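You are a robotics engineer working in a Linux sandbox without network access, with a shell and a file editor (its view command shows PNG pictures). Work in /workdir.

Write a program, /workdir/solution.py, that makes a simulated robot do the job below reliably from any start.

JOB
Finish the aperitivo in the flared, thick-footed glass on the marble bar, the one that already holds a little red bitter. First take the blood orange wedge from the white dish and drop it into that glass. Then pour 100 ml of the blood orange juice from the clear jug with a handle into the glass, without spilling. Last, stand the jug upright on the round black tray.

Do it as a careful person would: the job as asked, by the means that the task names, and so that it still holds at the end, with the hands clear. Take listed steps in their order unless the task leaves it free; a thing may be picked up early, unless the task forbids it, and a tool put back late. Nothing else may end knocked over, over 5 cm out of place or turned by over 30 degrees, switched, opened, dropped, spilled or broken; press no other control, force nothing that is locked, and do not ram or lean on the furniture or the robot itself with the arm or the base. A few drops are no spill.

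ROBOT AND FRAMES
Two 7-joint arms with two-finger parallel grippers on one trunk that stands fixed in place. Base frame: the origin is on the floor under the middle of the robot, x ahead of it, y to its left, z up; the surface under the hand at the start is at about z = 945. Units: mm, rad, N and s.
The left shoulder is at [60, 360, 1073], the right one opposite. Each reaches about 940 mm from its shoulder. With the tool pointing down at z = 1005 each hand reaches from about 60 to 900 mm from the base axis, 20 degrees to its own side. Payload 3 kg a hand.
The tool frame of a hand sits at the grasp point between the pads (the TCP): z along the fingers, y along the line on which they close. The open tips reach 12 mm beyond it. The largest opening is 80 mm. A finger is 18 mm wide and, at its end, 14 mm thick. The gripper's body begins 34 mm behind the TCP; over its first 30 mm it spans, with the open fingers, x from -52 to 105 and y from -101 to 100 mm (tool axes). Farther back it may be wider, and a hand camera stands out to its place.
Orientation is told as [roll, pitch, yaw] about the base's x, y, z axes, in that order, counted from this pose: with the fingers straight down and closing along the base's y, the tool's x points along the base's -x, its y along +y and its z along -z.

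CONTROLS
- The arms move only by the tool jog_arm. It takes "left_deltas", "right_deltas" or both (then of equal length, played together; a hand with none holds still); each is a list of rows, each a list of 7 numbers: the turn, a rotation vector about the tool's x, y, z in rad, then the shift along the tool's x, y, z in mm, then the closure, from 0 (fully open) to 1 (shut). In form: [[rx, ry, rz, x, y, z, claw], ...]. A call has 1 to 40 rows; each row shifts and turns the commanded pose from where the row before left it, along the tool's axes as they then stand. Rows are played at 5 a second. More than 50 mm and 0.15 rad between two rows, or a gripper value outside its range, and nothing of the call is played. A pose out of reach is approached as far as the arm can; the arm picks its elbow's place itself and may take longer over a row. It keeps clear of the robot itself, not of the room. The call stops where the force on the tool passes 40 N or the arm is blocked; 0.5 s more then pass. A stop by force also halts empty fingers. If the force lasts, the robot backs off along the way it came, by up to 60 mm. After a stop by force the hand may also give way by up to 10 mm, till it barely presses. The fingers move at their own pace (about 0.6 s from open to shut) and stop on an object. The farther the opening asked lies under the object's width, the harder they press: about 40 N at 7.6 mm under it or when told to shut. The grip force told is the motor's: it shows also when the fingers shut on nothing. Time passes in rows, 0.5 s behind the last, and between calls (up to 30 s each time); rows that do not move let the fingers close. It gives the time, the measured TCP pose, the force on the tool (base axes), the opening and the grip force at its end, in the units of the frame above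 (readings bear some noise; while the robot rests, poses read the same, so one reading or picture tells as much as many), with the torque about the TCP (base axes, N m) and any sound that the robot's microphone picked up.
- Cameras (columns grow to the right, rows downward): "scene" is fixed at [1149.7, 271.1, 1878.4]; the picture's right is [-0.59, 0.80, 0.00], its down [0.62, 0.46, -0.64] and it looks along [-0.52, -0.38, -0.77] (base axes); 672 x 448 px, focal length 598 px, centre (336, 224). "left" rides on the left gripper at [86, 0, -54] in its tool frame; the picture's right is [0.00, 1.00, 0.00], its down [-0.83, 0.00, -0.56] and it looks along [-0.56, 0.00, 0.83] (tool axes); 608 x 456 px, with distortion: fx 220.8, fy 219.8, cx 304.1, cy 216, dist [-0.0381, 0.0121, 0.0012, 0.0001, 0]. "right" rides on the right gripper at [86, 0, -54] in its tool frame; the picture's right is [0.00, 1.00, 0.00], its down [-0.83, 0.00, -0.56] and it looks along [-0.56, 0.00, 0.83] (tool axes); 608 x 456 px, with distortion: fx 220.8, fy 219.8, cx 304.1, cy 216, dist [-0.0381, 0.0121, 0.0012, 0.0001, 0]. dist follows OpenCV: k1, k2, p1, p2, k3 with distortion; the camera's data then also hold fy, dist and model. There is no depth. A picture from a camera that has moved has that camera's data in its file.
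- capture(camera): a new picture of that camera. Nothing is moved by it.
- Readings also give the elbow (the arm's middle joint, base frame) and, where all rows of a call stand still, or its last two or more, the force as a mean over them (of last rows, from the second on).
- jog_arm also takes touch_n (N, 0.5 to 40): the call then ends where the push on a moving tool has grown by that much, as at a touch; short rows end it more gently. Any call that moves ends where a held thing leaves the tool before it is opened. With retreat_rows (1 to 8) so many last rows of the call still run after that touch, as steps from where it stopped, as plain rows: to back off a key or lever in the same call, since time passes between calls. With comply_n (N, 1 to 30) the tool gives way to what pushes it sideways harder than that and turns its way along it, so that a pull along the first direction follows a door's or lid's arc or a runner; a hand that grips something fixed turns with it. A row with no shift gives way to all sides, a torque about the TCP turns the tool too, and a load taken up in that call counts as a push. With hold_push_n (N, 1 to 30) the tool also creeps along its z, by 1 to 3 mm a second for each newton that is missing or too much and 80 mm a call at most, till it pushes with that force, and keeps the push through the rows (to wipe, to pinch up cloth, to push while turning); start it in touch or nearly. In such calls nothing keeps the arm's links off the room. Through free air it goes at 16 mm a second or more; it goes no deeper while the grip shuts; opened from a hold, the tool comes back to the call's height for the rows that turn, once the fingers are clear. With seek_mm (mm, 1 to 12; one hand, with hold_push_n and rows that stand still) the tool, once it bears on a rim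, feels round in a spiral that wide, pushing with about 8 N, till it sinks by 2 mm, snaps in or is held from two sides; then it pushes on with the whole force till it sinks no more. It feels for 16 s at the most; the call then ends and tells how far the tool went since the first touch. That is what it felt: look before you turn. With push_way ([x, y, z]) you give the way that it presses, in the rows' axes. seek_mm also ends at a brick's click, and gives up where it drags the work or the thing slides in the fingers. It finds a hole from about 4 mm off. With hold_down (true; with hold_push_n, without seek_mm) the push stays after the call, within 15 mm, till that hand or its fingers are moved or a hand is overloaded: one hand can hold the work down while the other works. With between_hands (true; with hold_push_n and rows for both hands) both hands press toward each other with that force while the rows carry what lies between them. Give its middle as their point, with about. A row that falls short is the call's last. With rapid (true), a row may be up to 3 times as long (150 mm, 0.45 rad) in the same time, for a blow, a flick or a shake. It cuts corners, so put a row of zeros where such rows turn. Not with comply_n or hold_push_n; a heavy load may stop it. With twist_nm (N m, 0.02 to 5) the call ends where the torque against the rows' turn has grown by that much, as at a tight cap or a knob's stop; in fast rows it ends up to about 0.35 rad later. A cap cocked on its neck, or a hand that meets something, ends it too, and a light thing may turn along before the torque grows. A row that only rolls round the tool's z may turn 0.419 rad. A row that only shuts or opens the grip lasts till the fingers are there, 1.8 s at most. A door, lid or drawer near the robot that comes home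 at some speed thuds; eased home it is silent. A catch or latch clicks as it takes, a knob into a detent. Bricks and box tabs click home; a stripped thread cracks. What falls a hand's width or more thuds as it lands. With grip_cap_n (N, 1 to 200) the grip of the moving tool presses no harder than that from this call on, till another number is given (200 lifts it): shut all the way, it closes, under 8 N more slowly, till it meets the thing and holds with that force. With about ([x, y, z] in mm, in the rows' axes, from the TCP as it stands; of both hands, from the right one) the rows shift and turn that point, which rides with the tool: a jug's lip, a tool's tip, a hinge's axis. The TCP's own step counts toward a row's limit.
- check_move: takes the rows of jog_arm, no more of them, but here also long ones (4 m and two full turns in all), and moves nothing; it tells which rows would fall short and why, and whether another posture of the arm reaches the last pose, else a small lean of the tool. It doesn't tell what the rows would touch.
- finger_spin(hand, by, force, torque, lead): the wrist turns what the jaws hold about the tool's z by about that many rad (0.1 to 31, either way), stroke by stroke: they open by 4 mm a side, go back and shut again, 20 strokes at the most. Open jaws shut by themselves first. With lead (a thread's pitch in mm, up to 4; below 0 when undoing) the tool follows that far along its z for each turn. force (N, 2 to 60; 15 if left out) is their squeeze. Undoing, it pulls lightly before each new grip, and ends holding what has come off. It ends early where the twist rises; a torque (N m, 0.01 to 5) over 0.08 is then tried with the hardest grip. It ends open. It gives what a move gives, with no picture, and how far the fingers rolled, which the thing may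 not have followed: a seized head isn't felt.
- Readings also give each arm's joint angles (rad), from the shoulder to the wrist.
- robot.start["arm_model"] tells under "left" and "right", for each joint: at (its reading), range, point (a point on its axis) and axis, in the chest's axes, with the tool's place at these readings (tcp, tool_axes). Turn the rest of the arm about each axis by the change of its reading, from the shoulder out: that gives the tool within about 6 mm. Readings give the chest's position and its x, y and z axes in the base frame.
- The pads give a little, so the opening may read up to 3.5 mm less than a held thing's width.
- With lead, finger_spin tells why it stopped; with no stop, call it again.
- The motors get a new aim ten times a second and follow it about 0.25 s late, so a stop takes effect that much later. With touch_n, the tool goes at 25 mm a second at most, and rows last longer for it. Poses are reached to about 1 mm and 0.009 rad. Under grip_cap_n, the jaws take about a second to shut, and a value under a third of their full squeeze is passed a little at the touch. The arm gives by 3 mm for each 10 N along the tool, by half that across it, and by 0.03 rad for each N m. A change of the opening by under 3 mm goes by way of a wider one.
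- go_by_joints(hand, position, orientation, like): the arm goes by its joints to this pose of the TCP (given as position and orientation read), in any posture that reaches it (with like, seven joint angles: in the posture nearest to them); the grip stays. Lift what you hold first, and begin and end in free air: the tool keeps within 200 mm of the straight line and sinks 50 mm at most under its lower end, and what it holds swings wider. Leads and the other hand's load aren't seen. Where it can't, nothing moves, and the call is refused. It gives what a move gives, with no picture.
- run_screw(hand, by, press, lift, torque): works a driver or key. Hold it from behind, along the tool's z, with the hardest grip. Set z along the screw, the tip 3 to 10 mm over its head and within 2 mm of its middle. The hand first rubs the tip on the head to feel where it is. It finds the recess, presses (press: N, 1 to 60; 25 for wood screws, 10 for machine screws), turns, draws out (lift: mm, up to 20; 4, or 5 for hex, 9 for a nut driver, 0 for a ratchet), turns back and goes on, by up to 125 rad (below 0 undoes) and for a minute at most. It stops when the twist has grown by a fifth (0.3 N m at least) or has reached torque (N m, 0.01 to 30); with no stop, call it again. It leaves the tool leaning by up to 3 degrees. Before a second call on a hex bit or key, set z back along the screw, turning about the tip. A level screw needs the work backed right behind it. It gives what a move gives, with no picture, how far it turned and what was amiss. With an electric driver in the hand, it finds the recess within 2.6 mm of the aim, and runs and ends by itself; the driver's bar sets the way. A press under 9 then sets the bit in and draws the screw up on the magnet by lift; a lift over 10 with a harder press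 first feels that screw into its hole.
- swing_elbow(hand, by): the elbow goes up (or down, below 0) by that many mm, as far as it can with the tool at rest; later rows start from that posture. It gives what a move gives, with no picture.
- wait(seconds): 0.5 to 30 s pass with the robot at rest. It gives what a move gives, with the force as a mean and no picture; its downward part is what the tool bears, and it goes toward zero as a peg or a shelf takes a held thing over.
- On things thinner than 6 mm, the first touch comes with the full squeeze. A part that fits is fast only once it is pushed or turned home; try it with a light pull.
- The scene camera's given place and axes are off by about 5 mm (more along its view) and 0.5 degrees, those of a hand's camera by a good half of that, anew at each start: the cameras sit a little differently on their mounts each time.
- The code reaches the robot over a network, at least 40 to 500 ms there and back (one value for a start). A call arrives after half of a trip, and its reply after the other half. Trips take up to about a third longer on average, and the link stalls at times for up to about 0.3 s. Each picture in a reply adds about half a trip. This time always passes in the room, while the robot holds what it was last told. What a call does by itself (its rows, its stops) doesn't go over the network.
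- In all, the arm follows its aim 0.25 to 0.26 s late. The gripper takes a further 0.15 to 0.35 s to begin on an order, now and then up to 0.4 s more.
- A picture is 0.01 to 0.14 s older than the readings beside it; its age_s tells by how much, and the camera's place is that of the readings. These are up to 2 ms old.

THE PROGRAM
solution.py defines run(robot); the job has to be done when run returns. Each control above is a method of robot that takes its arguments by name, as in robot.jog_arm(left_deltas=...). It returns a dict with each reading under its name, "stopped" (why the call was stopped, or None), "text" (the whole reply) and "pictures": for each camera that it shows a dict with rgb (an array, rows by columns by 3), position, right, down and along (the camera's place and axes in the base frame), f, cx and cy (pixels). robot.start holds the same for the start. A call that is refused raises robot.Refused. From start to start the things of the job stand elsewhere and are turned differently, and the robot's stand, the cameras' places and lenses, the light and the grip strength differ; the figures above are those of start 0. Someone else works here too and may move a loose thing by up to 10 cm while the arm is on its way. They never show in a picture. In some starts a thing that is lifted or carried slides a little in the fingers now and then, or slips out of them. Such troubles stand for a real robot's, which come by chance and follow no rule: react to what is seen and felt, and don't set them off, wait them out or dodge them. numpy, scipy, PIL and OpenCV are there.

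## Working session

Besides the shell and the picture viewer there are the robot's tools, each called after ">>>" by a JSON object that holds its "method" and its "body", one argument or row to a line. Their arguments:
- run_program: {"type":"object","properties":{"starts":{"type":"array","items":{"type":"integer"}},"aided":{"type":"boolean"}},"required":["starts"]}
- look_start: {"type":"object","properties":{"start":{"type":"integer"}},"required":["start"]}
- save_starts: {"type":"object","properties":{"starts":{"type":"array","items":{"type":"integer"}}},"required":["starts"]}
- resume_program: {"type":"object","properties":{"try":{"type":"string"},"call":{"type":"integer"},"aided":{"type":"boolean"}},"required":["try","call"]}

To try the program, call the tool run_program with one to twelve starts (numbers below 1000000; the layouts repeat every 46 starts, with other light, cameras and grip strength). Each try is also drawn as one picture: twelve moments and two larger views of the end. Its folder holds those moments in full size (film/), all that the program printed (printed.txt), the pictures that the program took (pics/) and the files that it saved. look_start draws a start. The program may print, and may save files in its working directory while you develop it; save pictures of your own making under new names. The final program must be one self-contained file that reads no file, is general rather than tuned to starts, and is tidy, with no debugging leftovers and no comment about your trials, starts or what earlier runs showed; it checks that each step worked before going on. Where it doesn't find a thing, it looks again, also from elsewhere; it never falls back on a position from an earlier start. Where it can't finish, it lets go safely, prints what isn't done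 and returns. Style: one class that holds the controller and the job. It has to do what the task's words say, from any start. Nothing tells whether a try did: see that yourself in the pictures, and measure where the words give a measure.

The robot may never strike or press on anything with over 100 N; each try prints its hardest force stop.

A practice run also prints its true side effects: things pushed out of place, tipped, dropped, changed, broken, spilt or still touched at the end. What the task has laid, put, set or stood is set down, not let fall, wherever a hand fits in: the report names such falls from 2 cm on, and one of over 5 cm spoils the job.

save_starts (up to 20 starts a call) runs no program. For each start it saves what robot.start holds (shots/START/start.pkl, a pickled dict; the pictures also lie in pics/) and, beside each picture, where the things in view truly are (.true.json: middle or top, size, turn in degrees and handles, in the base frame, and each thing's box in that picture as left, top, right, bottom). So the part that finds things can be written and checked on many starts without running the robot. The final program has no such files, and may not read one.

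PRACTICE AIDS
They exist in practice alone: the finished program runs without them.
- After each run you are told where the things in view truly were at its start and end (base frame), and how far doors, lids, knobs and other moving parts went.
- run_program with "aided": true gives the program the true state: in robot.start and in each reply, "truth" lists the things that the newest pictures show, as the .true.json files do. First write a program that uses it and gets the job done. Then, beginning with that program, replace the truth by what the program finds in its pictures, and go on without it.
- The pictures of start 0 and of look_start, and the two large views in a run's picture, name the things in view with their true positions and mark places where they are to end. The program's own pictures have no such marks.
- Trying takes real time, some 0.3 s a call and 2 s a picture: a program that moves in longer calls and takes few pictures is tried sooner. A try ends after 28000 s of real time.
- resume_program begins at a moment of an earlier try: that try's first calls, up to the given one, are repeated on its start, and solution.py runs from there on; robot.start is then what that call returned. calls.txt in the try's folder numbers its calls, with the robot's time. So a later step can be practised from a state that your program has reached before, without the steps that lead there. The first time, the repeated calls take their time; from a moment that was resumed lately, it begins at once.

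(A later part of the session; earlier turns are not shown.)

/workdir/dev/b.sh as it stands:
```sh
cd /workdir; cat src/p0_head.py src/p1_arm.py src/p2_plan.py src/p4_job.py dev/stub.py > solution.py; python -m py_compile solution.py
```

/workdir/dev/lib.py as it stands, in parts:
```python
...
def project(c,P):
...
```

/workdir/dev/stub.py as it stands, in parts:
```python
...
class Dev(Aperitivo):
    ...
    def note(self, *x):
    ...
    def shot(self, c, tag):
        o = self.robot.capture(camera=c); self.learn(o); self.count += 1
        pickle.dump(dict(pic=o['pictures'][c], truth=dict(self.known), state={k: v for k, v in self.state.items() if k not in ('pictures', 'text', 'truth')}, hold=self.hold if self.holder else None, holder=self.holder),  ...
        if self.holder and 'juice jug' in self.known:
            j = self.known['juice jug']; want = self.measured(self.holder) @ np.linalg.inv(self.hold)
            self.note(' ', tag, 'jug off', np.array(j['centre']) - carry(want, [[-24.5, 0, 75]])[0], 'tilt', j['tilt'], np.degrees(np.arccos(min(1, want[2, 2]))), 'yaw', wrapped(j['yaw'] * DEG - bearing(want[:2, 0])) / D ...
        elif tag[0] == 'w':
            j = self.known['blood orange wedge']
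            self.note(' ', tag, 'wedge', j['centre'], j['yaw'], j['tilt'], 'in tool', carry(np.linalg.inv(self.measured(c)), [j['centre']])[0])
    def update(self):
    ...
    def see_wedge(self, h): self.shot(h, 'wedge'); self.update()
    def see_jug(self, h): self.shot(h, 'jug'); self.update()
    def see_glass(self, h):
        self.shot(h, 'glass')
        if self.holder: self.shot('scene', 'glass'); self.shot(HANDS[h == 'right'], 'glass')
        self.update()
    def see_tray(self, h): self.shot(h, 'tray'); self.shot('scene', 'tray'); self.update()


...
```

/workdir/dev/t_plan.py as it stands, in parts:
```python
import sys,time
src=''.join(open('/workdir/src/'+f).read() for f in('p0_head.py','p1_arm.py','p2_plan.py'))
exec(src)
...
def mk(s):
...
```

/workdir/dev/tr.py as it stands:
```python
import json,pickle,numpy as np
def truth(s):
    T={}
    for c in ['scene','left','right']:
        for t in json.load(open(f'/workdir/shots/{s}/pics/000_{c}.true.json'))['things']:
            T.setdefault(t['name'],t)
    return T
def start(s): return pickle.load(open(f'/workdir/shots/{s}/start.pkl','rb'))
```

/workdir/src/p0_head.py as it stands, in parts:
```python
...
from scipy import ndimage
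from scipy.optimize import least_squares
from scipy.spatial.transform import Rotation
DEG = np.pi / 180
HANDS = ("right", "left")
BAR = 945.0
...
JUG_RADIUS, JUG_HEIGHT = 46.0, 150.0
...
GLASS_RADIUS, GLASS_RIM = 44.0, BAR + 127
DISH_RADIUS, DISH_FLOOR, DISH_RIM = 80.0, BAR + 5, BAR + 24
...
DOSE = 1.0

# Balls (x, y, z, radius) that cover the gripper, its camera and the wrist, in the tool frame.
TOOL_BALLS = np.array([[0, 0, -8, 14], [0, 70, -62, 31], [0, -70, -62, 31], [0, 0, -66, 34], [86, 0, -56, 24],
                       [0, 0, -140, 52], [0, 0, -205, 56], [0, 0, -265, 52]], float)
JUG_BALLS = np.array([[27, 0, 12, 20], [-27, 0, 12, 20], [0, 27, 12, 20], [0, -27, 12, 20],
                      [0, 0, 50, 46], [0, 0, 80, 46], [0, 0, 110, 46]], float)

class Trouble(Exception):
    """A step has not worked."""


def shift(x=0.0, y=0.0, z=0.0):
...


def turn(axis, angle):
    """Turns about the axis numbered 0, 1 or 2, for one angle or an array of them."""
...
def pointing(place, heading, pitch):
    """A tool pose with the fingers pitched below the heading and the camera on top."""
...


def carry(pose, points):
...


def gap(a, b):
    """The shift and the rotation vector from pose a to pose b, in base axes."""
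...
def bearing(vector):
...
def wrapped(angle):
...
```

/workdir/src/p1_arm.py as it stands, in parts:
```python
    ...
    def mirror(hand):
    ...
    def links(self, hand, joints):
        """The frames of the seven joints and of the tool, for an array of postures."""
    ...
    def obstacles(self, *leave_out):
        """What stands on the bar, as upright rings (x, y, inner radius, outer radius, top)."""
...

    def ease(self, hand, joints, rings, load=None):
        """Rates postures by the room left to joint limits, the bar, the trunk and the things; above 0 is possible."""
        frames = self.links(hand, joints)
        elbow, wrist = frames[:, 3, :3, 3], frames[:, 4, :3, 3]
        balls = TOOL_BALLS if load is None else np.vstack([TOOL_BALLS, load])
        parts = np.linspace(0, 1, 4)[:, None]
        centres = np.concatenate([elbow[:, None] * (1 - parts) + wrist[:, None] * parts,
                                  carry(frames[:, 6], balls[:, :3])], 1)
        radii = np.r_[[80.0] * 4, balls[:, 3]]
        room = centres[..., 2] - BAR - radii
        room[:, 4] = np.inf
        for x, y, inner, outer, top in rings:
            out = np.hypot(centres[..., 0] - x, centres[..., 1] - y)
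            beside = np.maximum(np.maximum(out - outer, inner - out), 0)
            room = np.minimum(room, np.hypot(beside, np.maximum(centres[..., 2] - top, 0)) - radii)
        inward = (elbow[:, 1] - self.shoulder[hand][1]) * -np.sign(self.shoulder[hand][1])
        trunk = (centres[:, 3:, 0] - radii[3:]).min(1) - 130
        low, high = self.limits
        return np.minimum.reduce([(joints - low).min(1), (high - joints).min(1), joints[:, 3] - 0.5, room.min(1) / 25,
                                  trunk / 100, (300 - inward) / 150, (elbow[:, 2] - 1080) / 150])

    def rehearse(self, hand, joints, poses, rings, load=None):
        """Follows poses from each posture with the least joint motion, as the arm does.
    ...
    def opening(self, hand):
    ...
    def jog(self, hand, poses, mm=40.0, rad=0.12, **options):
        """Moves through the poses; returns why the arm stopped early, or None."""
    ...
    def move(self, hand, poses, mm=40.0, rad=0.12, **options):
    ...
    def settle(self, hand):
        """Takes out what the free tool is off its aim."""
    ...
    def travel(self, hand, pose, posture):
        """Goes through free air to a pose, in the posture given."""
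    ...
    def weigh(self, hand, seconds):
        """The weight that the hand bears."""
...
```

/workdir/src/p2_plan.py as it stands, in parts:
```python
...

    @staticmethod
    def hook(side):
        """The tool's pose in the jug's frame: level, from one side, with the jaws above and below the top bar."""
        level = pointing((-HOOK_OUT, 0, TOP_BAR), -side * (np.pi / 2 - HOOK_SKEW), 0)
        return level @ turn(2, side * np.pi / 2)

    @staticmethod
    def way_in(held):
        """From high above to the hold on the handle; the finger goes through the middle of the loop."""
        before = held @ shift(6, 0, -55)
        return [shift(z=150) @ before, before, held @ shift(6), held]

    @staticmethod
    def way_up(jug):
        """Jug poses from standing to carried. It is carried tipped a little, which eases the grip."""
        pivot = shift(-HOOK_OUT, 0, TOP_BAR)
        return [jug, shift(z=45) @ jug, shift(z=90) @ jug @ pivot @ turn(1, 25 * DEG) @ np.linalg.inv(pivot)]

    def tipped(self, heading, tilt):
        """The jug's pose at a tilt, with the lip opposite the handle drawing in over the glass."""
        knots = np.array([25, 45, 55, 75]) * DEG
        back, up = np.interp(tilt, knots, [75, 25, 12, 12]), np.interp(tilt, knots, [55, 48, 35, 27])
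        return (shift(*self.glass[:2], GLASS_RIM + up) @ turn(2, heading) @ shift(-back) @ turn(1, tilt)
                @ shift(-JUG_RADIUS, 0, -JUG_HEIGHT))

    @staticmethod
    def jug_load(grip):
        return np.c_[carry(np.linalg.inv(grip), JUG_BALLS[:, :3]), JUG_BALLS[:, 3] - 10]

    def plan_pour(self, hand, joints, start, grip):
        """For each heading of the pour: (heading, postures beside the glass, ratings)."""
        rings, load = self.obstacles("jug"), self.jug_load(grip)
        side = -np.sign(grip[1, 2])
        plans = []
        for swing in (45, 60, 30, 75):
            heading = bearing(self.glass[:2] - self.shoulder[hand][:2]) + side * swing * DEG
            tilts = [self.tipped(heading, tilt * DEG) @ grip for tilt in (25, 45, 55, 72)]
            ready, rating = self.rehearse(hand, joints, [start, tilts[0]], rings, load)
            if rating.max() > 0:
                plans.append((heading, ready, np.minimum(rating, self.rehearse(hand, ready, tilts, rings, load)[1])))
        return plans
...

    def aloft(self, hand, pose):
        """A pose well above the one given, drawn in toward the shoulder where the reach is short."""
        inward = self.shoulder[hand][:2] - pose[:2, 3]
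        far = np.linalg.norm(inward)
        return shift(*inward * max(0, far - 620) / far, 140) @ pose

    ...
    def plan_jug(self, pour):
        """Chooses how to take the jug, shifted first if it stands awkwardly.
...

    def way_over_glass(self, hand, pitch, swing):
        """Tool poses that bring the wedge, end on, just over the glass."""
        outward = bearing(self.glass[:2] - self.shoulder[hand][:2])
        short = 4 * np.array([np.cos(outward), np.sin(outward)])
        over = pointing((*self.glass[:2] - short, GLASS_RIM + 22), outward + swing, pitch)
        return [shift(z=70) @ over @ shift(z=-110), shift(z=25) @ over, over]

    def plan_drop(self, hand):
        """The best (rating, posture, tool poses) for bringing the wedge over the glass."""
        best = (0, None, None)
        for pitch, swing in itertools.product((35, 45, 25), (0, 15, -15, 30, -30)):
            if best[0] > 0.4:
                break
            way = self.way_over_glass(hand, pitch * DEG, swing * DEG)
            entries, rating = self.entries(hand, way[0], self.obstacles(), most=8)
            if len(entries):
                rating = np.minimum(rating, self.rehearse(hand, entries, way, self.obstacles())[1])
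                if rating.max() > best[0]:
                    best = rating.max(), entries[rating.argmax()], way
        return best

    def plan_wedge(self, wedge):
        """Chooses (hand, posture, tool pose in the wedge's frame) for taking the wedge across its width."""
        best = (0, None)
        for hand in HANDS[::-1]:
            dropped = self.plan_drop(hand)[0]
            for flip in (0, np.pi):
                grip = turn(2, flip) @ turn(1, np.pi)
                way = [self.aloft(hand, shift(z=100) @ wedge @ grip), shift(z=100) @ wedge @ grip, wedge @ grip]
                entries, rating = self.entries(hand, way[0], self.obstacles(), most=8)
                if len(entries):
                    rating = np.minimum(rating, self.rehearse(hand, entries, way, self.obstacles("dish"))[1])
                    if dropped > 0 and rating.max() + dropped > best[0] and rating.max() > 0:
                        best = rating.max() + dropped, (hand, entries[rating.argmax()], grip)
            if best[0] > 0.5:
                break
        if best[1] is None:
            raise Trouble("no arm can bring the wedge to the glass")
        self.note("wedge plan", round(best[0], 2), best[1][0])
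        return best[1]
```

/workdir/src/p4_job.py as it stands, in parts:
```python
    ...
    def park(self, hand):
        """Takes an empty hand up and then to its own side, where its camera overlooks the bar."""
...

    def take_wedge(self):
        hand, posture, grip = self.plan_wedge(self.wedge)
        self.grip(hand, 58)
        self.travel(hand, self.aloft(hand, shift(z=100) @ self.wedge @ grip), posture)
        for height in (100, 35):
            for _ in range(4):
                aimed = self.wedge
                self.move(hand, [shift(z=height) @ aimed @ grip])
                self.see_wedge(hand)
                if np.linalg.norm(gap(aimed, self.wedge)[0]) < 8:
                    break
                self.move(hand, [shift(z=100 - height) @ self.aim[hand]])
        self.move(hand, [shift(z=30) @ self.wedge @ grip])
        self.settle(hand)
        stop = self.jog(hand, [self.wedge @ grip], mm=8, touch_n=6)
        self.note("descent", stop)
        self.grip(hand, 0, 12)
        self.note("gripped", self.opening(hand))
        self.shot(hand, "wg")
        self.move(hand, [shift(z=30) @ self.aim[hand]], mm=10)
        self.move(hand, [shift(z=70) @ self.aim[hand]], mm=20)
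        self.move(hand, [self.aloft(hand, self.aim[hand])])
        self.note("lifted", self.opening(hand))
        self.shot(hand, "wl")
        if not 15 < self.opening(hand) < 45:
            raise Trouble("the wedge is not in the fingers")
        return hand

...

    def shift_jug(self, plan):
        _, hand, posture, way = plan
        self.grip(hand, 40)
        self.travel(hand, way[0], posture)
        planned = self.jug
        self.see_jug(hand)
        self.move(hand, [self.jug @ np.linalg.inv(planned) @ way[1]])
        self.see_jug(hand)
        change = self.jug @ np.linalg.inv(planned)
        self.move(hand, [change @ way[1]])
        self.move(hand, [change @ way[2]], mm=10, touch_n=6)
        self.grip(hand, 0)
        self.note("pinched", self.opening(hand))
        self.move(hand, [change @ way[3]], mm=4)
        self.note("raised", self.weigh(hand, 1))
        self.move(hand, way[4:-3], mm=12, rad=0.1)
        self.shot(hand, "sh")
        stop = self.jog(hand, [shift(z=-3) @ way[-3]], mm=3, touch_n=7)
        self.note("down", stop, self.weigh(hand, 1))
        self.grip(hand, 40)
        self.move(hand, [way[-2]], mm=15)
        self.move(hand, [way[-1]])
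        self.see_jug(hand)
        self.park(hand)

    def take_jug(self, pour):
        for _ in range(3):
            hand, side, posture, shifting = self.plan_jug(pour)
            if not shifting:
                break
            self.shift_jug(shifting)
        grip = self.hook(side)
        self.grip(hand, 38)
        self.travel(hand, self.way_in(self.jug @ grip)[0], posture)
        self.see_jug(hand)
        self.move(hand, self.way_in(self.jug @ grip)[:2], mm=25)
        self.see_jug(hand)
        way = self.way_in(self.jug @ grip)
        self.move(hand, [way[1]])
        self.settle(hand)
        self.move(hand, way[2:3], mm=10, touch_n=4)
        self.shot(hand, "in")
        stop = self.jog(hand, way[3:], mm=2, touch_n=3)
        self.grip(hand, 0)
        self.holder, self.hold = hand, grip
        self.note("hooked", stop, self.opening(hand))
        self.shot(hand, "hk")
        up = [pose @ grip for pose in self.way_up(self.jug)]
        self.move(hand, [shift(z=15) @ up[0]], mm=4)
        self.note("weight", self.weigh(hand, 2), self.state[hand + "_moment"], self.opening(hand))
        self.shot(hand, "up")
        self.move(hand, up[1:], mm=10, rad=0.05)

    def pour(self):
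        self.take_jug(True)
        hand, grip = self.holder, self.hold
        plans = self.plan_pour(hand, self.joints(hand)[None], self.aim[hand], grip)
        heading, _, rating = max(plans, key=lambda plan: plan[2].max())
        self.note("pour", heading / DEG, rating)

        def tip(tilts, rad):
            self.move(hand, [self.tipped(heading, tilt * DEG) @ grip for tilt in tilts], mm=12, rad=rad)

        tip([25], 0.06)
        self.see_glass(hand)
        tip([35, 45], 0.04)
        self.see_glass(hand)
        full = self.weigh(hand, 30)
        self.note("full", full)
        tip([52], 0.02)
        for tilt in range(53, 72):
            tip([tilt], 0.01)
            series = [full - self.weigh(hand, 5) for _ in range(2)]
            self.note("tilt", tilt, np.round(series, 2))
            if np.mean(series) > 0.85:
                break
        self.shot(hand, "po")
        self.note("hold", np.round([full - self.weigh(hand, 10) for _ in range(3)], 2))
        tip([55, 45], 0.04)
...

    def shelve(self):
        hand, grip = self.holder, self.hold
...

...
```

View /workdir/dev/a.png

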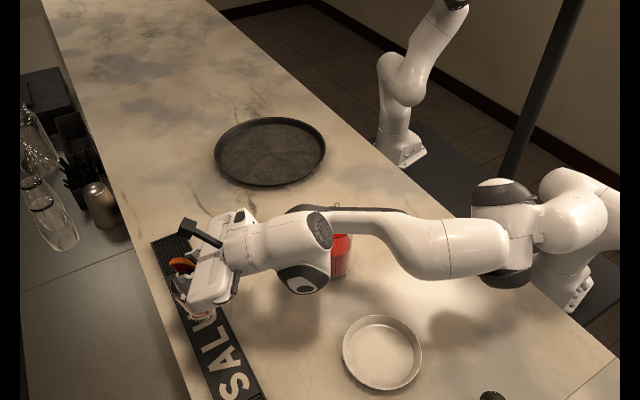

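```bash
cd /workdir/dev; cat > t4.py <<'E'
import pickle,glob,numpy as np
from t_plan import *
from lib import project
a=mk(0);ims=[]
for f in ['../runs/016_start0/c19_scene_glass.pkl','../runs/016_start0/c28_scene_tray.pkl','../runs/017_start0/c09_scene_back.pkl',None]:
    if f: d=pickle.load(open(f,'rb'));pic=d['pic'];s=d['state']
    else: s=start(7);pic=s['pictures']['scene']
    im=cv2.resize(pic['rgb'][...,::-1].copy(),None,fx=1.4,fy=1.4)
    for h in HANDS:
        F=a.links(h,np.array([s[h+'_joint angles']]))[0]
        for k,B,col in((4,[[0,80,0,52],[0,88,-60,34],[0,80,-120,34],[0,45,-180,50]],(0,255,0)),(4,[[0,0,0,55],[0,0,-220,60],[0,0,-300,60]],(255,0,0)),(3,[[0,45,0,58],[0,-45,0,58]],(0,255,255)),(6,TOOL_BALLS,(255,0,255))):
            for b in B:
                P=carry(F[k],[b[:3]])[0];z=(P-pic['position'])@pic['along'];u=project(pic,P)*1.4
                cv2.circle(im,(int(u[0]),int(u[1])),int(b[3]*pic['f']/z*1.4),col,1)
    ims.append(im)
cv2.imwrite('a.png',np.vstack([np.hstack(ims[:2]),np.hstack(ims[2:])]))
a=mk(2);print(a.links('left',np.array([[-0.14,1.2,0.96,0.87,-0.78,0.26,-3.25]]))[0,4])
E
python t4.py
```

```text
[[  -0.2     0.5     0.84  741.7 ]
 [  -0.      0.86   -0.51  189.01]
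 [  -0.98   -0.11   -0.17 1127.63]
 [   0.      0.      0.      1.  ]]
```

View /workdir/dev/a.png

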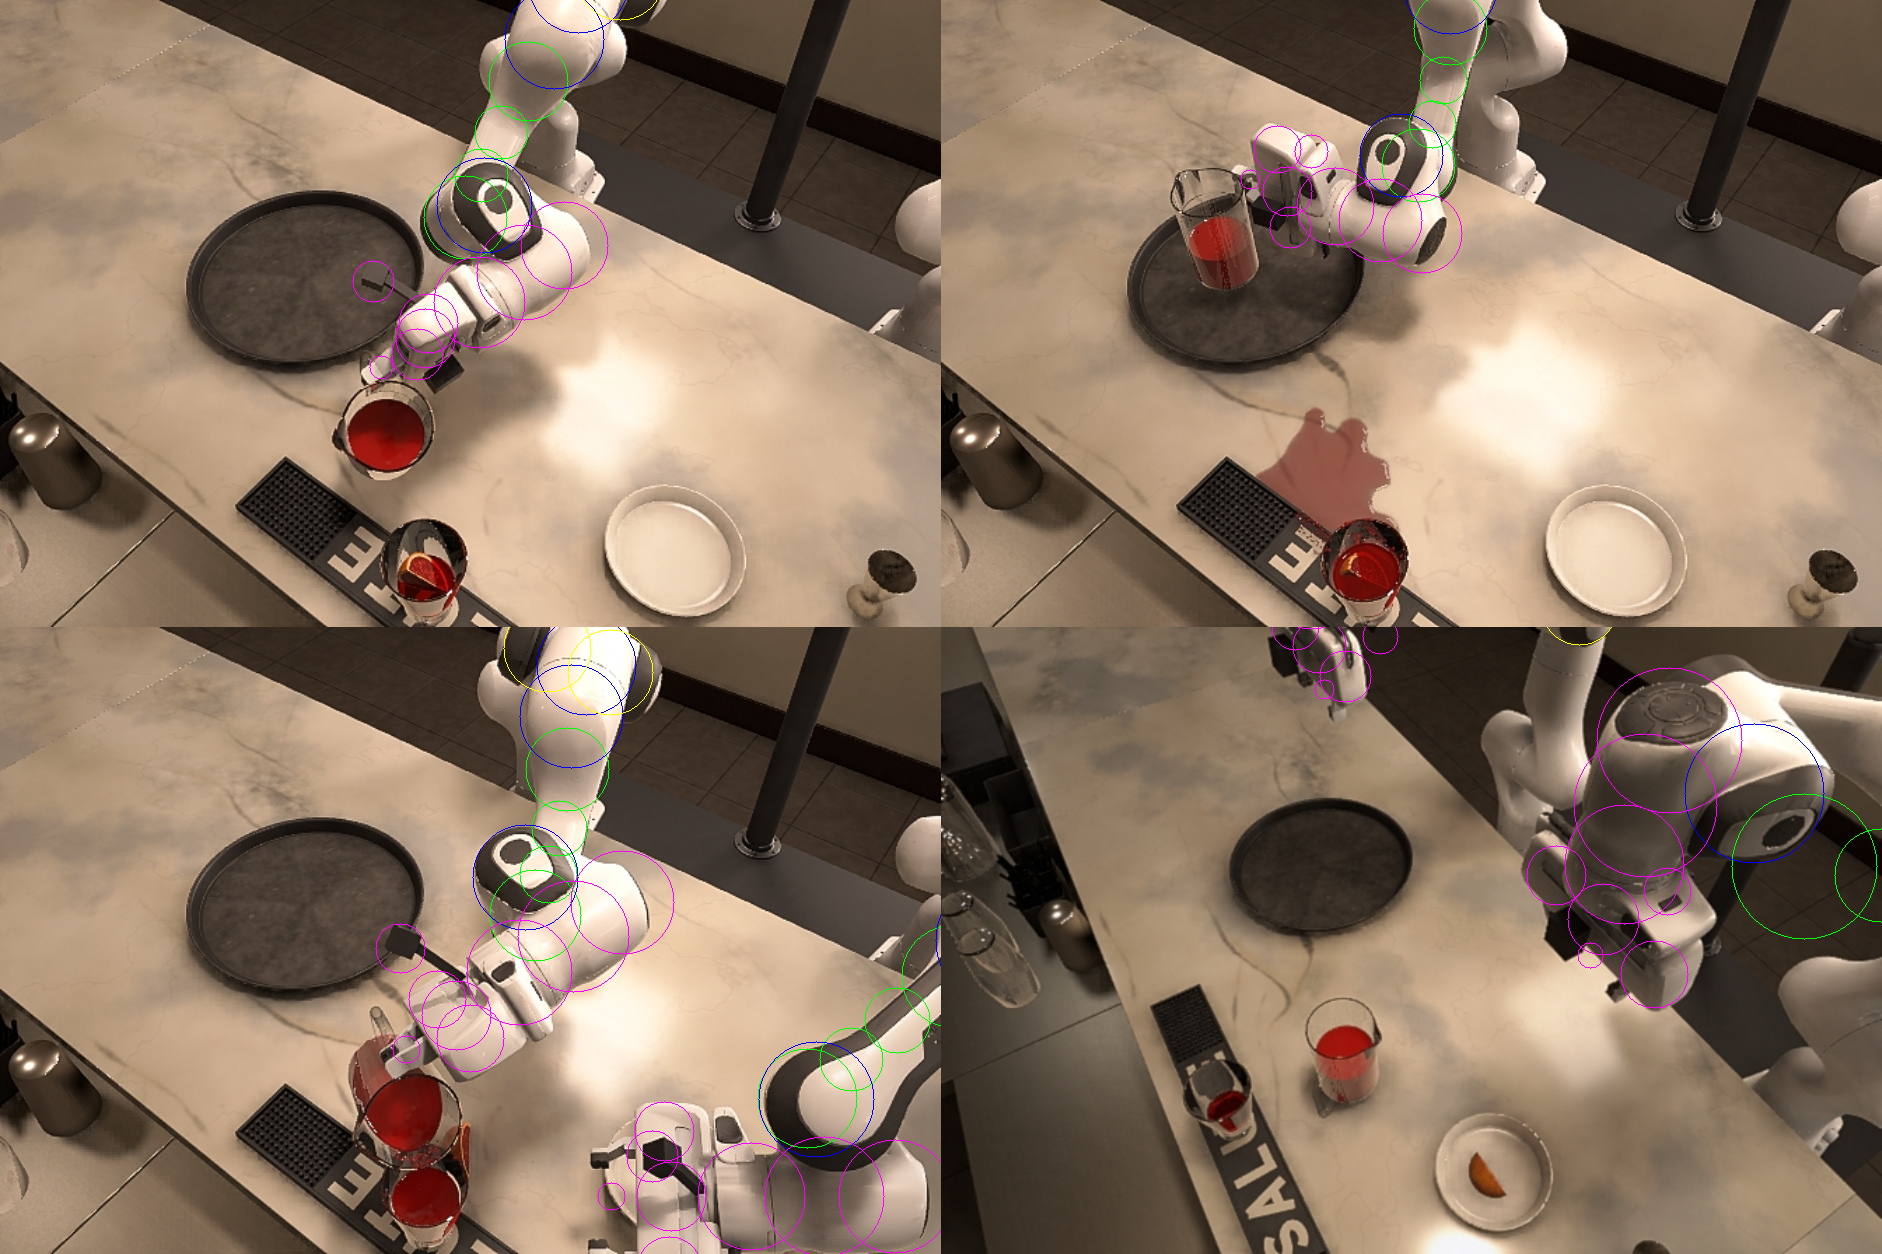

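```bash
cd /workdir/src; python - <<'E'
s=open('p0_head.py').read()
s=s.replace("""# Balls (x, y, z, radius) that cover the gripper, its camera and the wrist, in the tool frame.
TOOL_BALLS = np.array([[0, 0, -8, 14], [0, 70, -62, 31], [0, -70, -62, 31], [0, 0, -66, 34], [86, 0, -56, 24],
                       [0, 0, -140, 52], [0, 0, -205, 56], [0, 0, -265, 52]], float)
""","""# Balls (x, y, z, radius) that cover the hand in the tool frame, the right forearm in the wrist's, and the jug.
TOOL_BALLS = np.array([[0, 0, -8, 14], [0, 70, -62, 31], [0, -70, -62, 31], [0, 0, -66, 34], [86, 0, -56, 24],
                       [-34, 0, -52, 20], [0, 0, -140, 52], [0, 0, -205, 56], [0, 0, -265, 52]], float)
ARM_BALLS = np.array([[0, 0, 0, 64], [0, 80, 0, 60], [0, 88, -60, 44], [0, 80, -120, 44], [0, 45, -180, 58],
                      [0, 0, -230, 66], [0, 0, -300, 70]], float)
""")
open('p0_head.py','w').write(s)
s=open('p1_arm.py').read()
old=s[s.index("        elbow, wrist = frames[:, 3"):s.index("        for x, y, inner, outer, top in rings:")]
s=s.replace(old,"""        elbow = frames[:, 3, :3, 3]
        balls = TOOL_BALLS if load is None else np.vstack([TOOL_BALLS, load])
        centres = np.concatenate([carry(frames[:, 6], balls[:, :3]),
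                                  carry(frames[:, 4], ARM_BALLS[:, :3] * self.mirror(hand)[1:4]), elbow[:, None]], 1)
        radii = np.r_[balls[:, 3], ARM_BALLS[:, 3], 100]
        room = centres[..., 2] - BAR - radii
        room[:, 0] = np.inf
""")
s=s.replace("trunk = (centres[:, 3:, 0] - radii[3:]).min(1) - 130","trunk = (centres[..., 0] - radii)[:, :len(balls) + 2].min(1) - 130")
open('p1_arm.py','w').write(s)
E
cd ../dev; (python t_plan.py 0 > o0.txt &  python t_plan.py 1 > o1.txt; wait); cat o0.txt o1.txt | sort -n | cut -c1-150
```

```text
0 wedge plan 1.41 left plan 0.53 ('right', 1) None 3.7s
1 wedge plan 1.39 left plan 0.54 ('right', -1) None 2.6s
2 wedge plan 1.14 left plan 0.49 ('left', 1) (np.float64(0.5125412010310477), 'right') 3.8s
3 wedge plan 1.37 left plan 0.5 ('right', 1) (np.float64(0.7147143830251643), 'right') 3.0s
4 wedge plan 0.94 left plan 0.42 ('right', 1) (np.float64(0.42405127835722944), 'left') 3.9s
5 wedge plan 1.38 left plan 0.46 ('right', 1) (np.float64(0.5855770073210513), 'right') 4.2s
6 wedge plan 1.39 left plan 0.48 ('right', -1) None 1.8s
7 wedge plan 1.38 left plan 0.5 ('right', 1) (np.float64(0.502654231351386), 'right') 1.6s
8 wedge plan 1.02 left plan 0.46 ('right', 1) (np.float64(0.6659115874474704), 'right') 4.2s
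9 wedge plan 1.39 left plan 0.42 ('right', 1) (np.float64(0.7264840389836675), 'left') 3.5s
10 wedge plan 1.07 left plan 0.48 ('left', 1) None 3.3s
11 wedge plan 1.43 left plan 0.47 ('right', 1) None 2.6s
12 wedge plan 1.39 left plan 0.54 ('right', -1) None 2.1s
13 wedge plan 1.4 left plan 0.4 ('right', -1) (np.float64(0.8960654125396306), 'right') 4.1s
14 wedge plan 1.23 left plan 0.47 ('left', 1) (np.float64(0.9276954464646932), 'right') 2.4s
15 wedge plan 1.38 left plan 0.46 ('right', 1) (np.float64(0.5569173265930232), 'left') 4.0s
16 wedge plan 1.15 left plan 0.48 ('right', 1) (np.float64(0.6119872966292131), 'right') 2.7s
17 wedge plan 1.39 left plan 0.4 ('right', -1) (np.float64(0.8857012207415806), 'right') 4.3s
18 wedge plan 1.22 left plan 0.35 ('right', -1) None 2.0s
19 wedge plan 1.34 left plan 0.43 ('right', 1) (np.float64(0.5059874381245684), 'left') 2.0s
20 wedge plan 1.1 left plan 0.61 ('right', 1) (np.float64(0.7995758494656136), 'left') 3.6s
21 wedge plan 1.43 left plan 0.42 ('right', 1) (np.float64(0.7906074673152743), 'left') 2.1s
22 wedge plan 1.29 left plan 0.44 ('right', 1) None 1.8s
23 wedge plan 1.4 left plan 0.51 ('right', 1) None 3.5s
24 wedge plan 1.13 left plan 0.5 ('left', -1) None 3.1s
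25 wedge plan 1.4 left plan 0.38 ('right', 1) (np.float64(0.7920275230748444), 'right') 1.8s
26 wedge plan 1.03 left plan 0.47 ('right', -1) (np.float64(0.9126167632798696), 'right') 1.4s
27 wedge plan 1.4 left plan 0.62 ('right', 1) (np.float64(0.8910417193850514), 'right') 2.8s
28 wedge plan 1.42 left plan 0.56 ('left', -1) None 3.9s
29 wedge plan 1.34 left plan 0.46 ('right', 1) (np.float64(0.5572789298509679), 'right') 1.5s
30 wedge plan 1.39 left plan 0.47 ('right', 1) (np.float64(0.7854876756689904), 'left') 2.2s
31 wedge plan 1.39 left plan 0.62 ('left', 1) None 1.6s
32 wedge plan 1.38 left plan 0.47 ('right', 1) (np.float64(0.6649045443309789), 'right') 1.6s
33 wedge plan 1.39 left plan 0.67 ('left', 1) None 3.4s
34 wedge plan 1.43 left plan 0.47 ('right', 1) (np.float64(0.8761570246010812), 'right') 4.0s
35 wedge plan 1.39 left plan 0.4 ('left', -1) None 2.0s
36 wedge plan 1.23 left plan 0.37 ('left', 1) (np.float64(0.6528341289847825), 'right') 3.9s
37 wedge plan 1.43 left plan 0.45 ('right', 1) (np.float64(0.5886382622864634), 'right') 2.4s
38 wedge plan 1.34 left plan 0.46 ('right', 1) (np.float64(0.8747605841737536), 'right') 4.7s
39 wedge plan 1.24 left plan 0.39 ('left', 1) (np.float64(0.8809710158483116), 'right') 3.8s
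40 wedge plan 1.17 left plan 0.36 ('right', -1) None 1.2s
41 wedge plan 1.4 left plan 0.48 ('right', 1) (np.float64(0.9109014567257216), 'right') 2.8s
42 wedge plan 1.37 left plan 0.7 ('right', -1) None 2.7s
43 wedge plan 1.39 left plan 0.38 ('right', 1) (np.float64(0.5789333461472972), 'right') 2.7s
44 wedge plan 1.42 left plan 0.52 ('right', -1) None 1.2s
45 wedge plan 1.04 left plan 0.42 ('right', -1) (np.float64(0.8831675267224267), 'right') 5.5s
```

```bash
cd /workdir/src; python - <<'E'
s=open('p1_arm.py').read()
old=s[s.index("    def ease(self"):s.index("        room = centres[..., 2] - BAR - radii")]
s=s.replace(old,'''    def bulk(self, hand, joints, load=None):
        """Centres and radii of balls round the hand, what it holds, the forearm and, last, the elbow."""
        frames = self.links(hand, joints)
        balls = TOOL_BALLS if load is None else np.vstack([TOOL_BALLS, load])
        forearm = carry(frames[:, 4], ARM_BALLS[:, :3] * self.mirror(hand)[1:4])
        centres = np.concatenate([carry(frames[:, 6], balls[:, :3]), forearm, frames[:, 3:4, :3, 3]], 1)
        return centres, np.r_[balls[:, 3], ARM_BALLS[:, 3], 100]

    def ease(self, hand, joints, rings, load=None):
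        """Rates postures by the room left to joint limits, the bar, the trunk and the things; above 0 is possible."""
        centres, radii = self.bulk(hand, joints, load)
        elbow = centres[:, -1]
''')
s=s.replace("[:, :len(balls) + 2].min(1) - 130","[:, :-6].min(1) - 130")
open('p1_arm.py','w').write(s)

s=open('p2_plan.py').read()
s=s.replace('''        knots = np.array([25, 45, 55, 75]) * DEG
        back, up = np.interp(tilt, knots, [75, 25, 12, 12]), np.interp(tilt, knots, [55, 48, 35, 27])
''','''        knots = np.array([25, 45, 55, 75]) * DEG
        back, up = np.interp(tilt, knots, [75, 5, -8, -4]), np.interp(tilt, knots, [60, 58, 48, 30])
''')
old=s[s.index("    def way_over_glass"):]
s=s.replace(old,'''    def way_over_glass(self, hand, pitch, swing):
        """Tool poses that bring the wedge, end on, just over the glass; from the first the camera sees past it."""
        heading = bearing(self.glass[:2] - self.shoulder[hand][:2]) + swing
        ahead = np.array([np.cos(heading), np.sin(heading)])
        over = pointing((*self.glass[:2] - 2 * ahead, GLASS_RIM + 22), heading, pitch)
        return [shift(*-125 * ahead, 60) @ over, shift(z=30) @ over, over]

    def plan_drop(self, hand, joints, start):
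        """The best (ratings of the postures, tool poses) for carrying the wedge over the glass."""
        best = np.zeros(len(joints)), None
        for pitch, swing in itertools.product((35, 45, 25), (0, 15, -15, 30, -30)):
            way = self.way_over_glass(hand, pitch * DEG, swing * DEG)
            rating = self.rehearse(hand, joints, [start, *way[:2]], self.obstacles(), WEDGE_BALLS)
            rating = np.minimum(rating[1], self.rehearse(hand, rating[0], way[1:], self.obstacles())[1])
            if rating.max() > best[0].max():
                best = rating, way
            if rating.max() > 0.4:
                break
        return best

    def plan_wedge(self):
        """Chooses (hand, posture, tool pose in the wedge's frame) for taking the wedge across its width."""
        best = (0, None)
        for hand, flip in itertools.product(HANDS[::-1], (0, np.pi)):
            grip = turn(2, flip) @ turn(1, np.pi)
            above = shift(z=100) @ self.wedge @ grip
            way = [self.aloft(hand, above, 100), above, self.wedge @ grip]
            entries, rating = self.entries(hand, way[0], self.obstacles(), most=8)
            if len(entries):
                joints, reached = self.rehearse(hand, entries, way + way[1::-1], self.obstacles("dish"))
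                rating = np.minimum.reduce([rating, reached, self.plan_drop(hand, joints, way[0])[0]])
                if rating.max() > best[0]:
                    best = rating.max(), (hand, entries[rating.argmax()], grip)
            if best[0] > 0.35:
                break
        if best[1] is None:
            raise Trouble("no arm can bring the wedge to the glass")
        self.note("wedge plan", round(best[0], 2), best[1][0])
        return best[1]

    def plan_view(self, hands, target, views, rings):
        """The best (hand, posture, tool pose) that aims a camera at a target.

        A view is (swing, elevation, distance), the swing counted from the line to the shoulder; early ones are preferred."""
        best = (0, None)
        for rank, ((swing, elevation, distance), hand) in enumerate(itertools.product(views, hands)):
            heading = bearing(target[:2] - self.shoulder[hand][:2]) + swing * DEG
            pose = pointing(target, heading, elevation * DEG) @ shift(z=-distance) @ turn(1, CAMERA_LEAN) @ shift(*-CAMERA)
            entries, rating = self.entries(hand, pose, rings, most=4)
            if len(entries) and min(rating.max(), 0.5) - 0.01 * rank > best[0]:
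                best = min(rating.max(), 0.5) - 0.01 * rank, (hand, entries[rating.argmax()], pose)
        if best[1] is None:
            raise Trouble("no camera can be brought there")
        return best[1]
''')
s=s.replace('''    def aloft(self, hand, pose):''','''    def aloft(self, hand, pose, height=140):''').replace("/ far, 140) @ pose","/ far, height) @ pose")
open('p2_plan.py','w').write(s)
s=open('p0_head.py').read()
s=s.replace('''

class Trouble''','''WEDGE_BALLS = np.array([[20, 0, 0, 18], [-20, 0, 0, 18]], float)
CAMERA, CAMERA_LEAN = np.array([86.0, 0, -54]), 34 * DEG


class Trouble''').replace("float)\n\nWEDGE","float)\nWEDGE")
open('p0_head.py','w').write(s)
E
sed -n 24,40p p0_head.py; cd ../dev; cat > t5.py <<'E'
from t_plan import *
for s in range(int(sys.argv[1]),46,2):
    a=mk(s);t0=time.time();print(s,end=' ')
    w=truth(s)['blood orange wedge'];a.wedge=shift(*w['centre'][:2],DISH_FLOOR+13.5)@turn(2,w['yaw']*DEG)
    for h in HANDS: a.state[h+'_joint angles']=[-0.3, -0.6, 0, 1.75, 0, 2.0, -0.3]
    try:
        a.plan_wedge();p=a.plan_jug(True)
        h,q,P=a.plan_view(HANDS,a.jug[:3,3]+[0,0,150],[(0,90,200),(0,80,200)],a.obstacles());print(h,P[:3,3],P[:3,2],end=' ')
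    except Trouble as e: print(e,end=' ')
    print('%.1fs'%(time.time()-t0),flush=True)
E
(python t5.py 0 > o0.txt &  python t5.py 1 > o1.txt; wait); cat o0.txt o1.txt | sort -n | sed 's/np.float64(\(0...\)[0-9]*)/\1/' | cut -c1-170
```

```text
DISH_RADIUS, DISH_FLOOR, DISH_RIM = 80.0, BAR + 5, BAR + 24
TRAY_RADIUS, TRAY_FLOOR, TRAY_RIM = 175.0, BAR + 7, BAR + 24
DOSE = 1.0

# Balls (x, y, z, radius) that cover the hand in the tool frame, the right forearm in the wrist's, and the jug.
TOOL_BALLS = np.array([[0, 0, -8, 14], [0, 70, -62, 31], [0, -70, -62, 31], [0, 0, -66, 34], [86, 0, -56, 24],
                       [-34, 0, -52, 20], [0, 0, -140, 52], [0, 0, -205, 56], [0, 0, -265, 52]], float)
ARM_BALLS = np.array([[0, 0, 0, 64], [0, 80, 0, 60], [0, 88, -60, 44], [0, 80, -120, 44], [0, 45, -180, 58],
                      [0, 0, -230, 66], [0, 0, -300, 70]], float)
JUG_BALLS = np.array([[27, 0, 12, 20], [-27, 0, 12, 20], [0, 27, 12, 20], [0, -27, 12, 20],
                      [0, 0, 50, 46], [0, 0, 80, 46], [0, 0, 110, 46]], float)
WEDGE_BALLS = np.array([[20, 0, 0, 18], [-20, 0, 0, 18]], float)
CAMERA, CAMERA_LEAN = np.array([86.0, 0, -54]), 34 * DEG


class Trouble(Exception):
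    """A step has not worked."""
0 wedge plan 0.45 left plan 0.52 ('right', 1) None right [ 583.07 -117.71 1202.14] [ 0.51  0.23 -0.83] 3.3s
1 wedge plan 0.45 left plan 0.38 ('right', -1) None right [ 458.14   72.54 1202.14] [ 0.38  0.41 -0.83] 1.8s
2 wedge plan 0.25 left plan 0.39 ('left', 1) (0.51, 'right') right [ 589.89   71.8  1202.14] [ 0.43  0.35 -0.83] 6.0s
3 wedge plan 0.44 left plan 0.5 ('right', 1) (0.71, 'right') right [ 741.01 -187.61 1202.14] [ 0.54  0.14 -0.83] 1.4s
4 wedge plan 0.49 left plan 0.58 ('left', 1) (0.85, 'left') right [ 678.18   27.67 1202.14] [ 0.47  0.3  -0.83] 9.7s
5 wedge plan 0.45 left plan 0.36 ('left', 1) None right [ 593.69  120.06 1202.14] [ 0.42  0.37 -0.83] 1.3s
6 wedge plan 0.45 left plan 0.45 ('right', -1) None right [ 616.94 -119.   1202.14] [ 0.51  0.22 -0.83] 1.5s
7 wedge plan 0.5 left plan 0.5 ('right', 1) (0.50, 'right') right [ 624.32  -35.88 1202.14] [ 0.48  0.28 -0.83] 1.8s
8 wedge plan 0.41 left plan 0.37 ('right', 1) (0.66, 'right') right [ 633.81  -17.12 1202.14] [ 0.48  0.29 -0.83] 3.5s
9 wedge plan 0.45 left plan 0.59 ('left', -1) (0.70, 'left') right [ 517.59  230.72 1202.14] [ 0.34  0.44 -0.83] 10.1s
10 wedge plan 0.45 left plan 0.48 ('left', 1) None right [ 613.59  -59.77 1202.14] [ 0.49  0.27 -0.83] 3.1s
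11 wedge plan 0.55 left plan 0.43 ('left', 1) (0.62, 'left') right [ 684.11   78.15 1202.14] [ 0.46  0.32 -0.83] 7.7s
12 wedge plan 0.45 left plan 0.42 ('right', -1) None right [ 485.22   68.54 1202.14] [ 0.39  0.4  -0.83] 1.5s
13 wedge plan 0.45 left plan 0.33 ('left', 1) (0.89, 'right') right [ 452.78 -141.88 1202.14] [ 0.49  0.27 -0.83] 4.3s
14 wedge plan 0.45 left plan 0.43 ('left', 1) (0.92, 'right') right [ 459.19 -126.42 1202.14] [ 0.48  0.28 -0.83] 2.8s
15 wedge plan 0.42 left plan 0.45 ('right', 1) (0.55, 'left') right [ 678.1    69.04 1202.14] [ 0.46  0.32 -0.83] 3.5s
16 wedge plan 0.2 left plan 0.49 ('right', 1) (0.61, 'right') right [ 550.73  -22.26 1202.14] [ 0.46  0.32 -0.83] 4.3s
17 wedge plan 0.45 left plan 0.54 ('left', 1) (0.88, 'right') right [ 462.25  -65.81 1202.14] [ 0.45  0.33 -0.83] 6.3s
18 wedge plan 0.45 left plan 0.35 ('right', -1) None left [ 407.72  -49.02 1202.14] [ 0.36 -0.43 -0.83] 1.4s
19 wedge plan 0.45 left plan 0.49 ('left', 1) (0.76, 'left') right [ 666.47  142.01 1202.14] [ 0.43  0.36 -0.83] 6.6s
20 wedge plan 0.42 left plan 0.5 ('right', 1) (0.79, 'left') right [ 628.45   75.06 1202.14] [ 0.44  0.34 -0.83] 2.1s
21 wedge plan 0.55 left plan 0.43 ('left', 1) (0.74, 'left') right [ 630.03   63.71 1202.14] [ 0.45  0.33 -0.83] 8.4s
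22 wedge plan 0.44 left plan 0.44 ('right', 1) None right [ 695.1   -91.61 1202.14] [ 0.52  0.22 -0.83] 1.4s
23 wedge plan 0.45 left plan 0.43 ('right', 1) None right [ 549.04 -138.8  1202.14] [ 0.51  0.23 -0.83] 3.3s
24 wedge plan 0.18 left plan 0.36 ('right', -1) None right [ 619.49   97.01 1202.14] [ 0.43  0.35 -0.83] 4.0s
25 wedge plan 0.45 left plan 0.38 ('right', 1) (0.79, 'right') right [ 485.53 -145.26 1202.14] [ 0.5   0.25 -0.83] 1.6s
26 wedge plan 0.45 left plan 0.43 ('right', -1) (0.91, 'right') right [ 477.    -41.17 1202.14] [ 0.44  0.34 -0.83] 2.1s
27 wedge plan 0.45 left plan 0.62 ('right', 1) (0.89, 'right') right [ 506.87 -148.93 1202.14] [ 0.51  0.24 -0.83] 2.4s
28 wedge plan 0.45 left plan 0.51 ('left', -1) None right [ 479.94   45.87 1202.14] [ 0.4   0.39 -0.83] 3.8s
29 wedge plan 0.45 left plan 0.46 ('right', 1) (0.55, 'right') right [ 619.94   28.98 1202.14] [ 0.46  0.32 -0.83] 1.4s
30 wedge plan 0.45 left plan 0.48 ('right', 1) (0.78, 'left') right [ 587.73  193.95 1202.14] [ 0.39  0.4  -0.83] 2.3s
31 wedge plan 0.45 left plan 0.52 ('left', 1) None right [ 501.12  -16.97 1202.14] [ 0.44  0.34 -0.83] 1.6s
32 wedge plan 0.41 left plan 0.38 ('right', 1) (0.60, 'right') right [ 571.46   10.48 1202.14] [ 0.45  0.33 -0.83] 3.4s
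33 wedge plan 0.45 left plan 0.63 ('left', 1) None right [ 698.74  -30.27 1202.14] [ 0.5   0.26 -0.83] 3.6s
34 wedge plan 0.45 left plan 0.4 ('right', 1) (0.85, 'right') right [ 648.81 -258.67 1202.14] [ 0.55  0.09 -0.83] 5.0s
35 wedge plan 0.45 left plan 0.4 ('left', -1) None right [ 395.45   28.46 1202.14] [ 0.37  0.42 -0.83] 3.1s
36 wedge plan 0.31 left plan 0.33 ('left', 1) (0.65, 'right') right [ 475.2   112.47 1202.14] [ 0.37  0.42 -0.83] 6.7s
37 wedge plan 0.55 left plan 0.45 ('right', 1) (0.58, 'right') right [ 526.57   17.99 1202.14] [ 0.43  0.35 -0.83] 3.3s
38 wedge plan 0.45 left plan 0.46 ('right', 1) (0.87, 'right') right [ 511.18 -101.89 1202.14] [ 0.49  0.28 -0.83] 4.3s
39 wedge plan 0.31 left plan 0.39 ('left', 1) (0.88, 'right') right [ 531.76  -29.34 1202.14] [ 0.46  0.32 -0.83] 4.9s
40 wedge plan 0.44 left plan 0.36 ('right', -1) None right [ 458.2  -152.02 1202.14] [ 0.5   0.26 -0.83] 1.3s
41 wedge plan 0.44 left plan 0.48 ('right', 1) (0.91, 'right') right [ 624.37 -267.16 1202.14] [ 0.55  0.09 -0.83] 3.0s
42 wedge plan 0.45 left plan 0.68 ('right', 1) None right [ 608.3   -61.45 1202.14] [ 0.49  0.27 -0.83] 3.0s
43 wedge plan 0.45 left plan 0.38 ('right', 1) (0.57, 'right') right [ 516.75   -4.14 1202.14] [ 0.44  0.34 -0.83] 3.0s
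44 wedge plan 0.45 left plan 0.42 ('right', -1) None right [ 657.02 -132.47 1202.14] [ 0.52  0.2  -0.83] 1.3s
45 wedge plan 0.45 left plan 0.53 ('left', 1) (0.90, 'right') right [ 517.49   12.07 1202.14] [ 0.43  0.35 -0.83] 8.1s
```

```bash
cd /workdir/src; python - <<'E'
s=open('p4_job.py').read()
a=s.index("    def take_wedge");b=s.index("    def shift_jug")
s=s[:a]+'''    def view(self, hands, target, views, rings=None):
        """Brings a camera to bear on a target; returns its hand."""
        hand, posture, pose = self.plan_view(hands, np.asarray(target, float), views,
                                             self.obstacles() if rings is None else rings)
        self.travel(hand, pose, posture)
        return hand

    def take_wedge(self):
        hand, posture, grip = self.plan_wedge()
        self.grip(hand, 58)
        self.travel(hand, self.aloft(hand, shift(z=100) @ self.wedge @ grip, 100), posture)
        for height in (100, 35):
            for _ in range(4):
                aimed = self.wedge
                self.move(hand, [shift(z=height) @ aimed @ grip])
                self.see_wedge(hand)
                if np.linalg.norm(gap(aimed, self.wedge)[0]) < 8:
                    break
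                self.move(hand, [shift(z=100 - height) @ self.aim[hand]])
        self.move(hand, [shift(z=30) @ self.wedge @ grip])
        self.settle(hand)
        stop = self.jog(hand, [self.wedge @ grip], mm=8, touch_n=6)
        self.grip(hand, 0, 20)
        self.note("gripped", stop, self.opening(hand))
        self.move(hand, [shift(z=30) @ self.aim[hand]], mm=10)
        self.move(hand, [shift(z=70) @ self.aim[hand], self.aloft(hand, shift(z=70) @ self.aim[hand], 100)], mm=20)
        self.note("lifted", self.opening(hand))
        if not 15 < self.opening(hand) < 45:
            raise Trouble("the wedge is not in the fingers")
        return hand

    def garnish(self):
        hand = self.take_wedge()
        way = self.plan_drop(hand, self.joints(hand)[None], self.aim[hand])[1]
        planned = self.glass
        for k, pose in enumerate(way):
            self.move(hand, [shift(*(self.glass - planned)[:2]) @ pose], mm=20, rad=0.08)
            self.note("carried", self.opening(hand))
            if k < 2:
                self.see_glass(hand)
        self.grip(hand, 50)
        self.move(hand, [shift(z=40) @ self.aim[hand]], mm=20)
        self.grip(hand, 80)
        self.shot(hand, "wd2")
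        self.move(hand, [shift(*(self.glass - planned)[:2]) @ way[0]])
        self.park(hand)

'''+s[b:]
s=s.replace('''    def take_jug(self, pour):
        for _ in range(3):
''','''    def take_jug(self, pour):
        hand = self.view(HANDS, self.jug[:3, 3] + (0, 0, JUG_HEIGHT), [(0, 90, 200), (0, 80, 200)])
        self.see_jug(hand)
        self.park(hand)
        for _ in range(3):
''')
a=s.index("    def pour(self)");b=s.index("    def shelve")
s=s[:a]+'''    @staticmethod
    def outflow(tilts, brim):
        """The weight of juice that runs over the lip during rows at these tilts, if it is level with it at brim."""
        run = 0.0
        for tilt in np.interp(np.arange(0, len(tilts), 0.1), np.arange(len(tilts)), tilts):
            run += 0.02 * 0.8 * max(0.165 * (tilt - brim) - run, 0) ** 2
        return run

    @staticmethod
    def dash(top, rows):
        """Tilts, in degrees, for one brisk and even run of juice, cut off sharply."""
        start = top - 0.32 * rows
        return np.r_[np.linspace(46, start, 7)[1:], np.linspace(start, top, rows + 1)[1:], np.linspace(top, 46, 6)[1:]]

    def pour(self):
        self.take_jug(True)
        hand, grip = self.holder, self.hold
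        plans = self.plan_pour(hand, self.joints(hand)[None], self.aim[hand], grip)
        heading, _, rating = max(plans, key=lambda plan: plan[2].max())
        self.note("pour", heading / DEG, rating)

        def tip(tilts, mm=40, rad=0.12):
            self.move(hand, [self.tipped(heading, tilt * DEG) @ grip for tilt in tilts], mm=mm, rad=rad)

        tip([25], 14, 0.06)
        joints = [self.joints(hand)[None]]
        for a, b in ((25, 45), (45, 70)):
            joints.append(self.rehearse(hand, joints[-1], [self.tipped(heading, t * DEG) @ grip for t in (a, b)], [])[0])
        centres, radii = self.bulk(hand, np.vstack(joints), self.jug_load(grip))
        rings = np.vstack([self.obstacles("jug")] + [np.c_[c[:, :2], 0 * radii, radii + 25, c[:, 2] + radii + 25] for c in centres])
        other = HANDS[hand == "right"]
        out = -np.sign(self.shoulder[other][1])
        views = [(out * swing, elevation, distance) for elevation, distance in ((55, 270), (60, 350), (50, 420))
                 for swing in (45, 30, 15, 0)]
        self.view([other], (*self.glass[:2], GLASS_RIM), views, rings)
        self.note("spectator", self.aim[other][:3, 3] - self.glass)
        self.see_glass(other)
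        self.shot(hand, "carry")
        tip([35, 46], 12, 0.04)
        self.see_glass(other)
        full = self.weigh(hand, 20)
        self.note("full", full)
        brim, poured = 56.0, 0.0
        for amount in (0.58, None):
            amount = amount or DOSE - poured
            if amount < 0.08:
                break
            rows = max(1, int(round((amount - 0.07) / 0.05)))
            top = brentq(lambda top: self.outflow(self.dash(top, rows), brim) - amount, brim, brim + 20)
            tilts = self.dash(top, rows)
            tip(tilts)
            self.weigh(hand, 0.5)
            run = full - self.weigh(hand, 20) - poured
            poured += run
            old = brim
            brim = brentq(lambda brim: self.outflow(tilts, brim) - max(run, 0.01), 40, top) + run / 0.165
            self.note("dash", amount, rows, "top", top, "run", run, "total", poured, "brim", old, brim - run / 0.165)
            self.shot(other, "poured")
        tip([25], 12, 0.05)
        self.park(other)

'''+s[b:]
open('p4_job.py','w').write(s)
s=open('p0_head.py').read()
s=s.replace("import least_squares","import brentq, least_squares")
open('p0_head.py','w').write(s)
s=open('../dev/stub.py').read()
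s=s.replace("""        if self.holder: self.shot('scene', 'glass'); self.shot(HANDS[h == 'right'], 'glass')
""","")
s=s.replace("def see_tray(self, h): self.shot(h, 'tray'); self.shot('scene', 'tray'); self.update()","def see_tray(self, h): self.shot(HANDS[h == 'right'], 'tray'); self.shot(h, 'tray'); self.update()")
s=s.replace("'jug off', np.array(j['centre']) - carry(want, [[-24.5, 0, 75]])[0], 'tilt', j['tilt'], np.degrees(np.arccos(min(1, want[2, 2]))), 'yaw', wrapped(j['yaw'] * DEG - bearing(want[:2, 0])) / DEG)","'off', np.round(want[:3,:3].T @ (np.array(j['centre']) - carry(want, [[-24.5, 0, 68]])[0])).astype(int), 'tilt', round(j['tilt'] - np.degrees(np.arccos(min(1, want[2, 2]))),1), 'yaw', round(wrapped(j['yaw'] * DEG - bearing(want[:2, 0])) / DEG), self.opening(self.holder))")
s=s.replace("elif tag[0] == 'w':","elif tag == 'wd2':")
open('../dev/stub.py','w').write(s)
E
sh ../dev/b.sh
```

```text
(no output)
```

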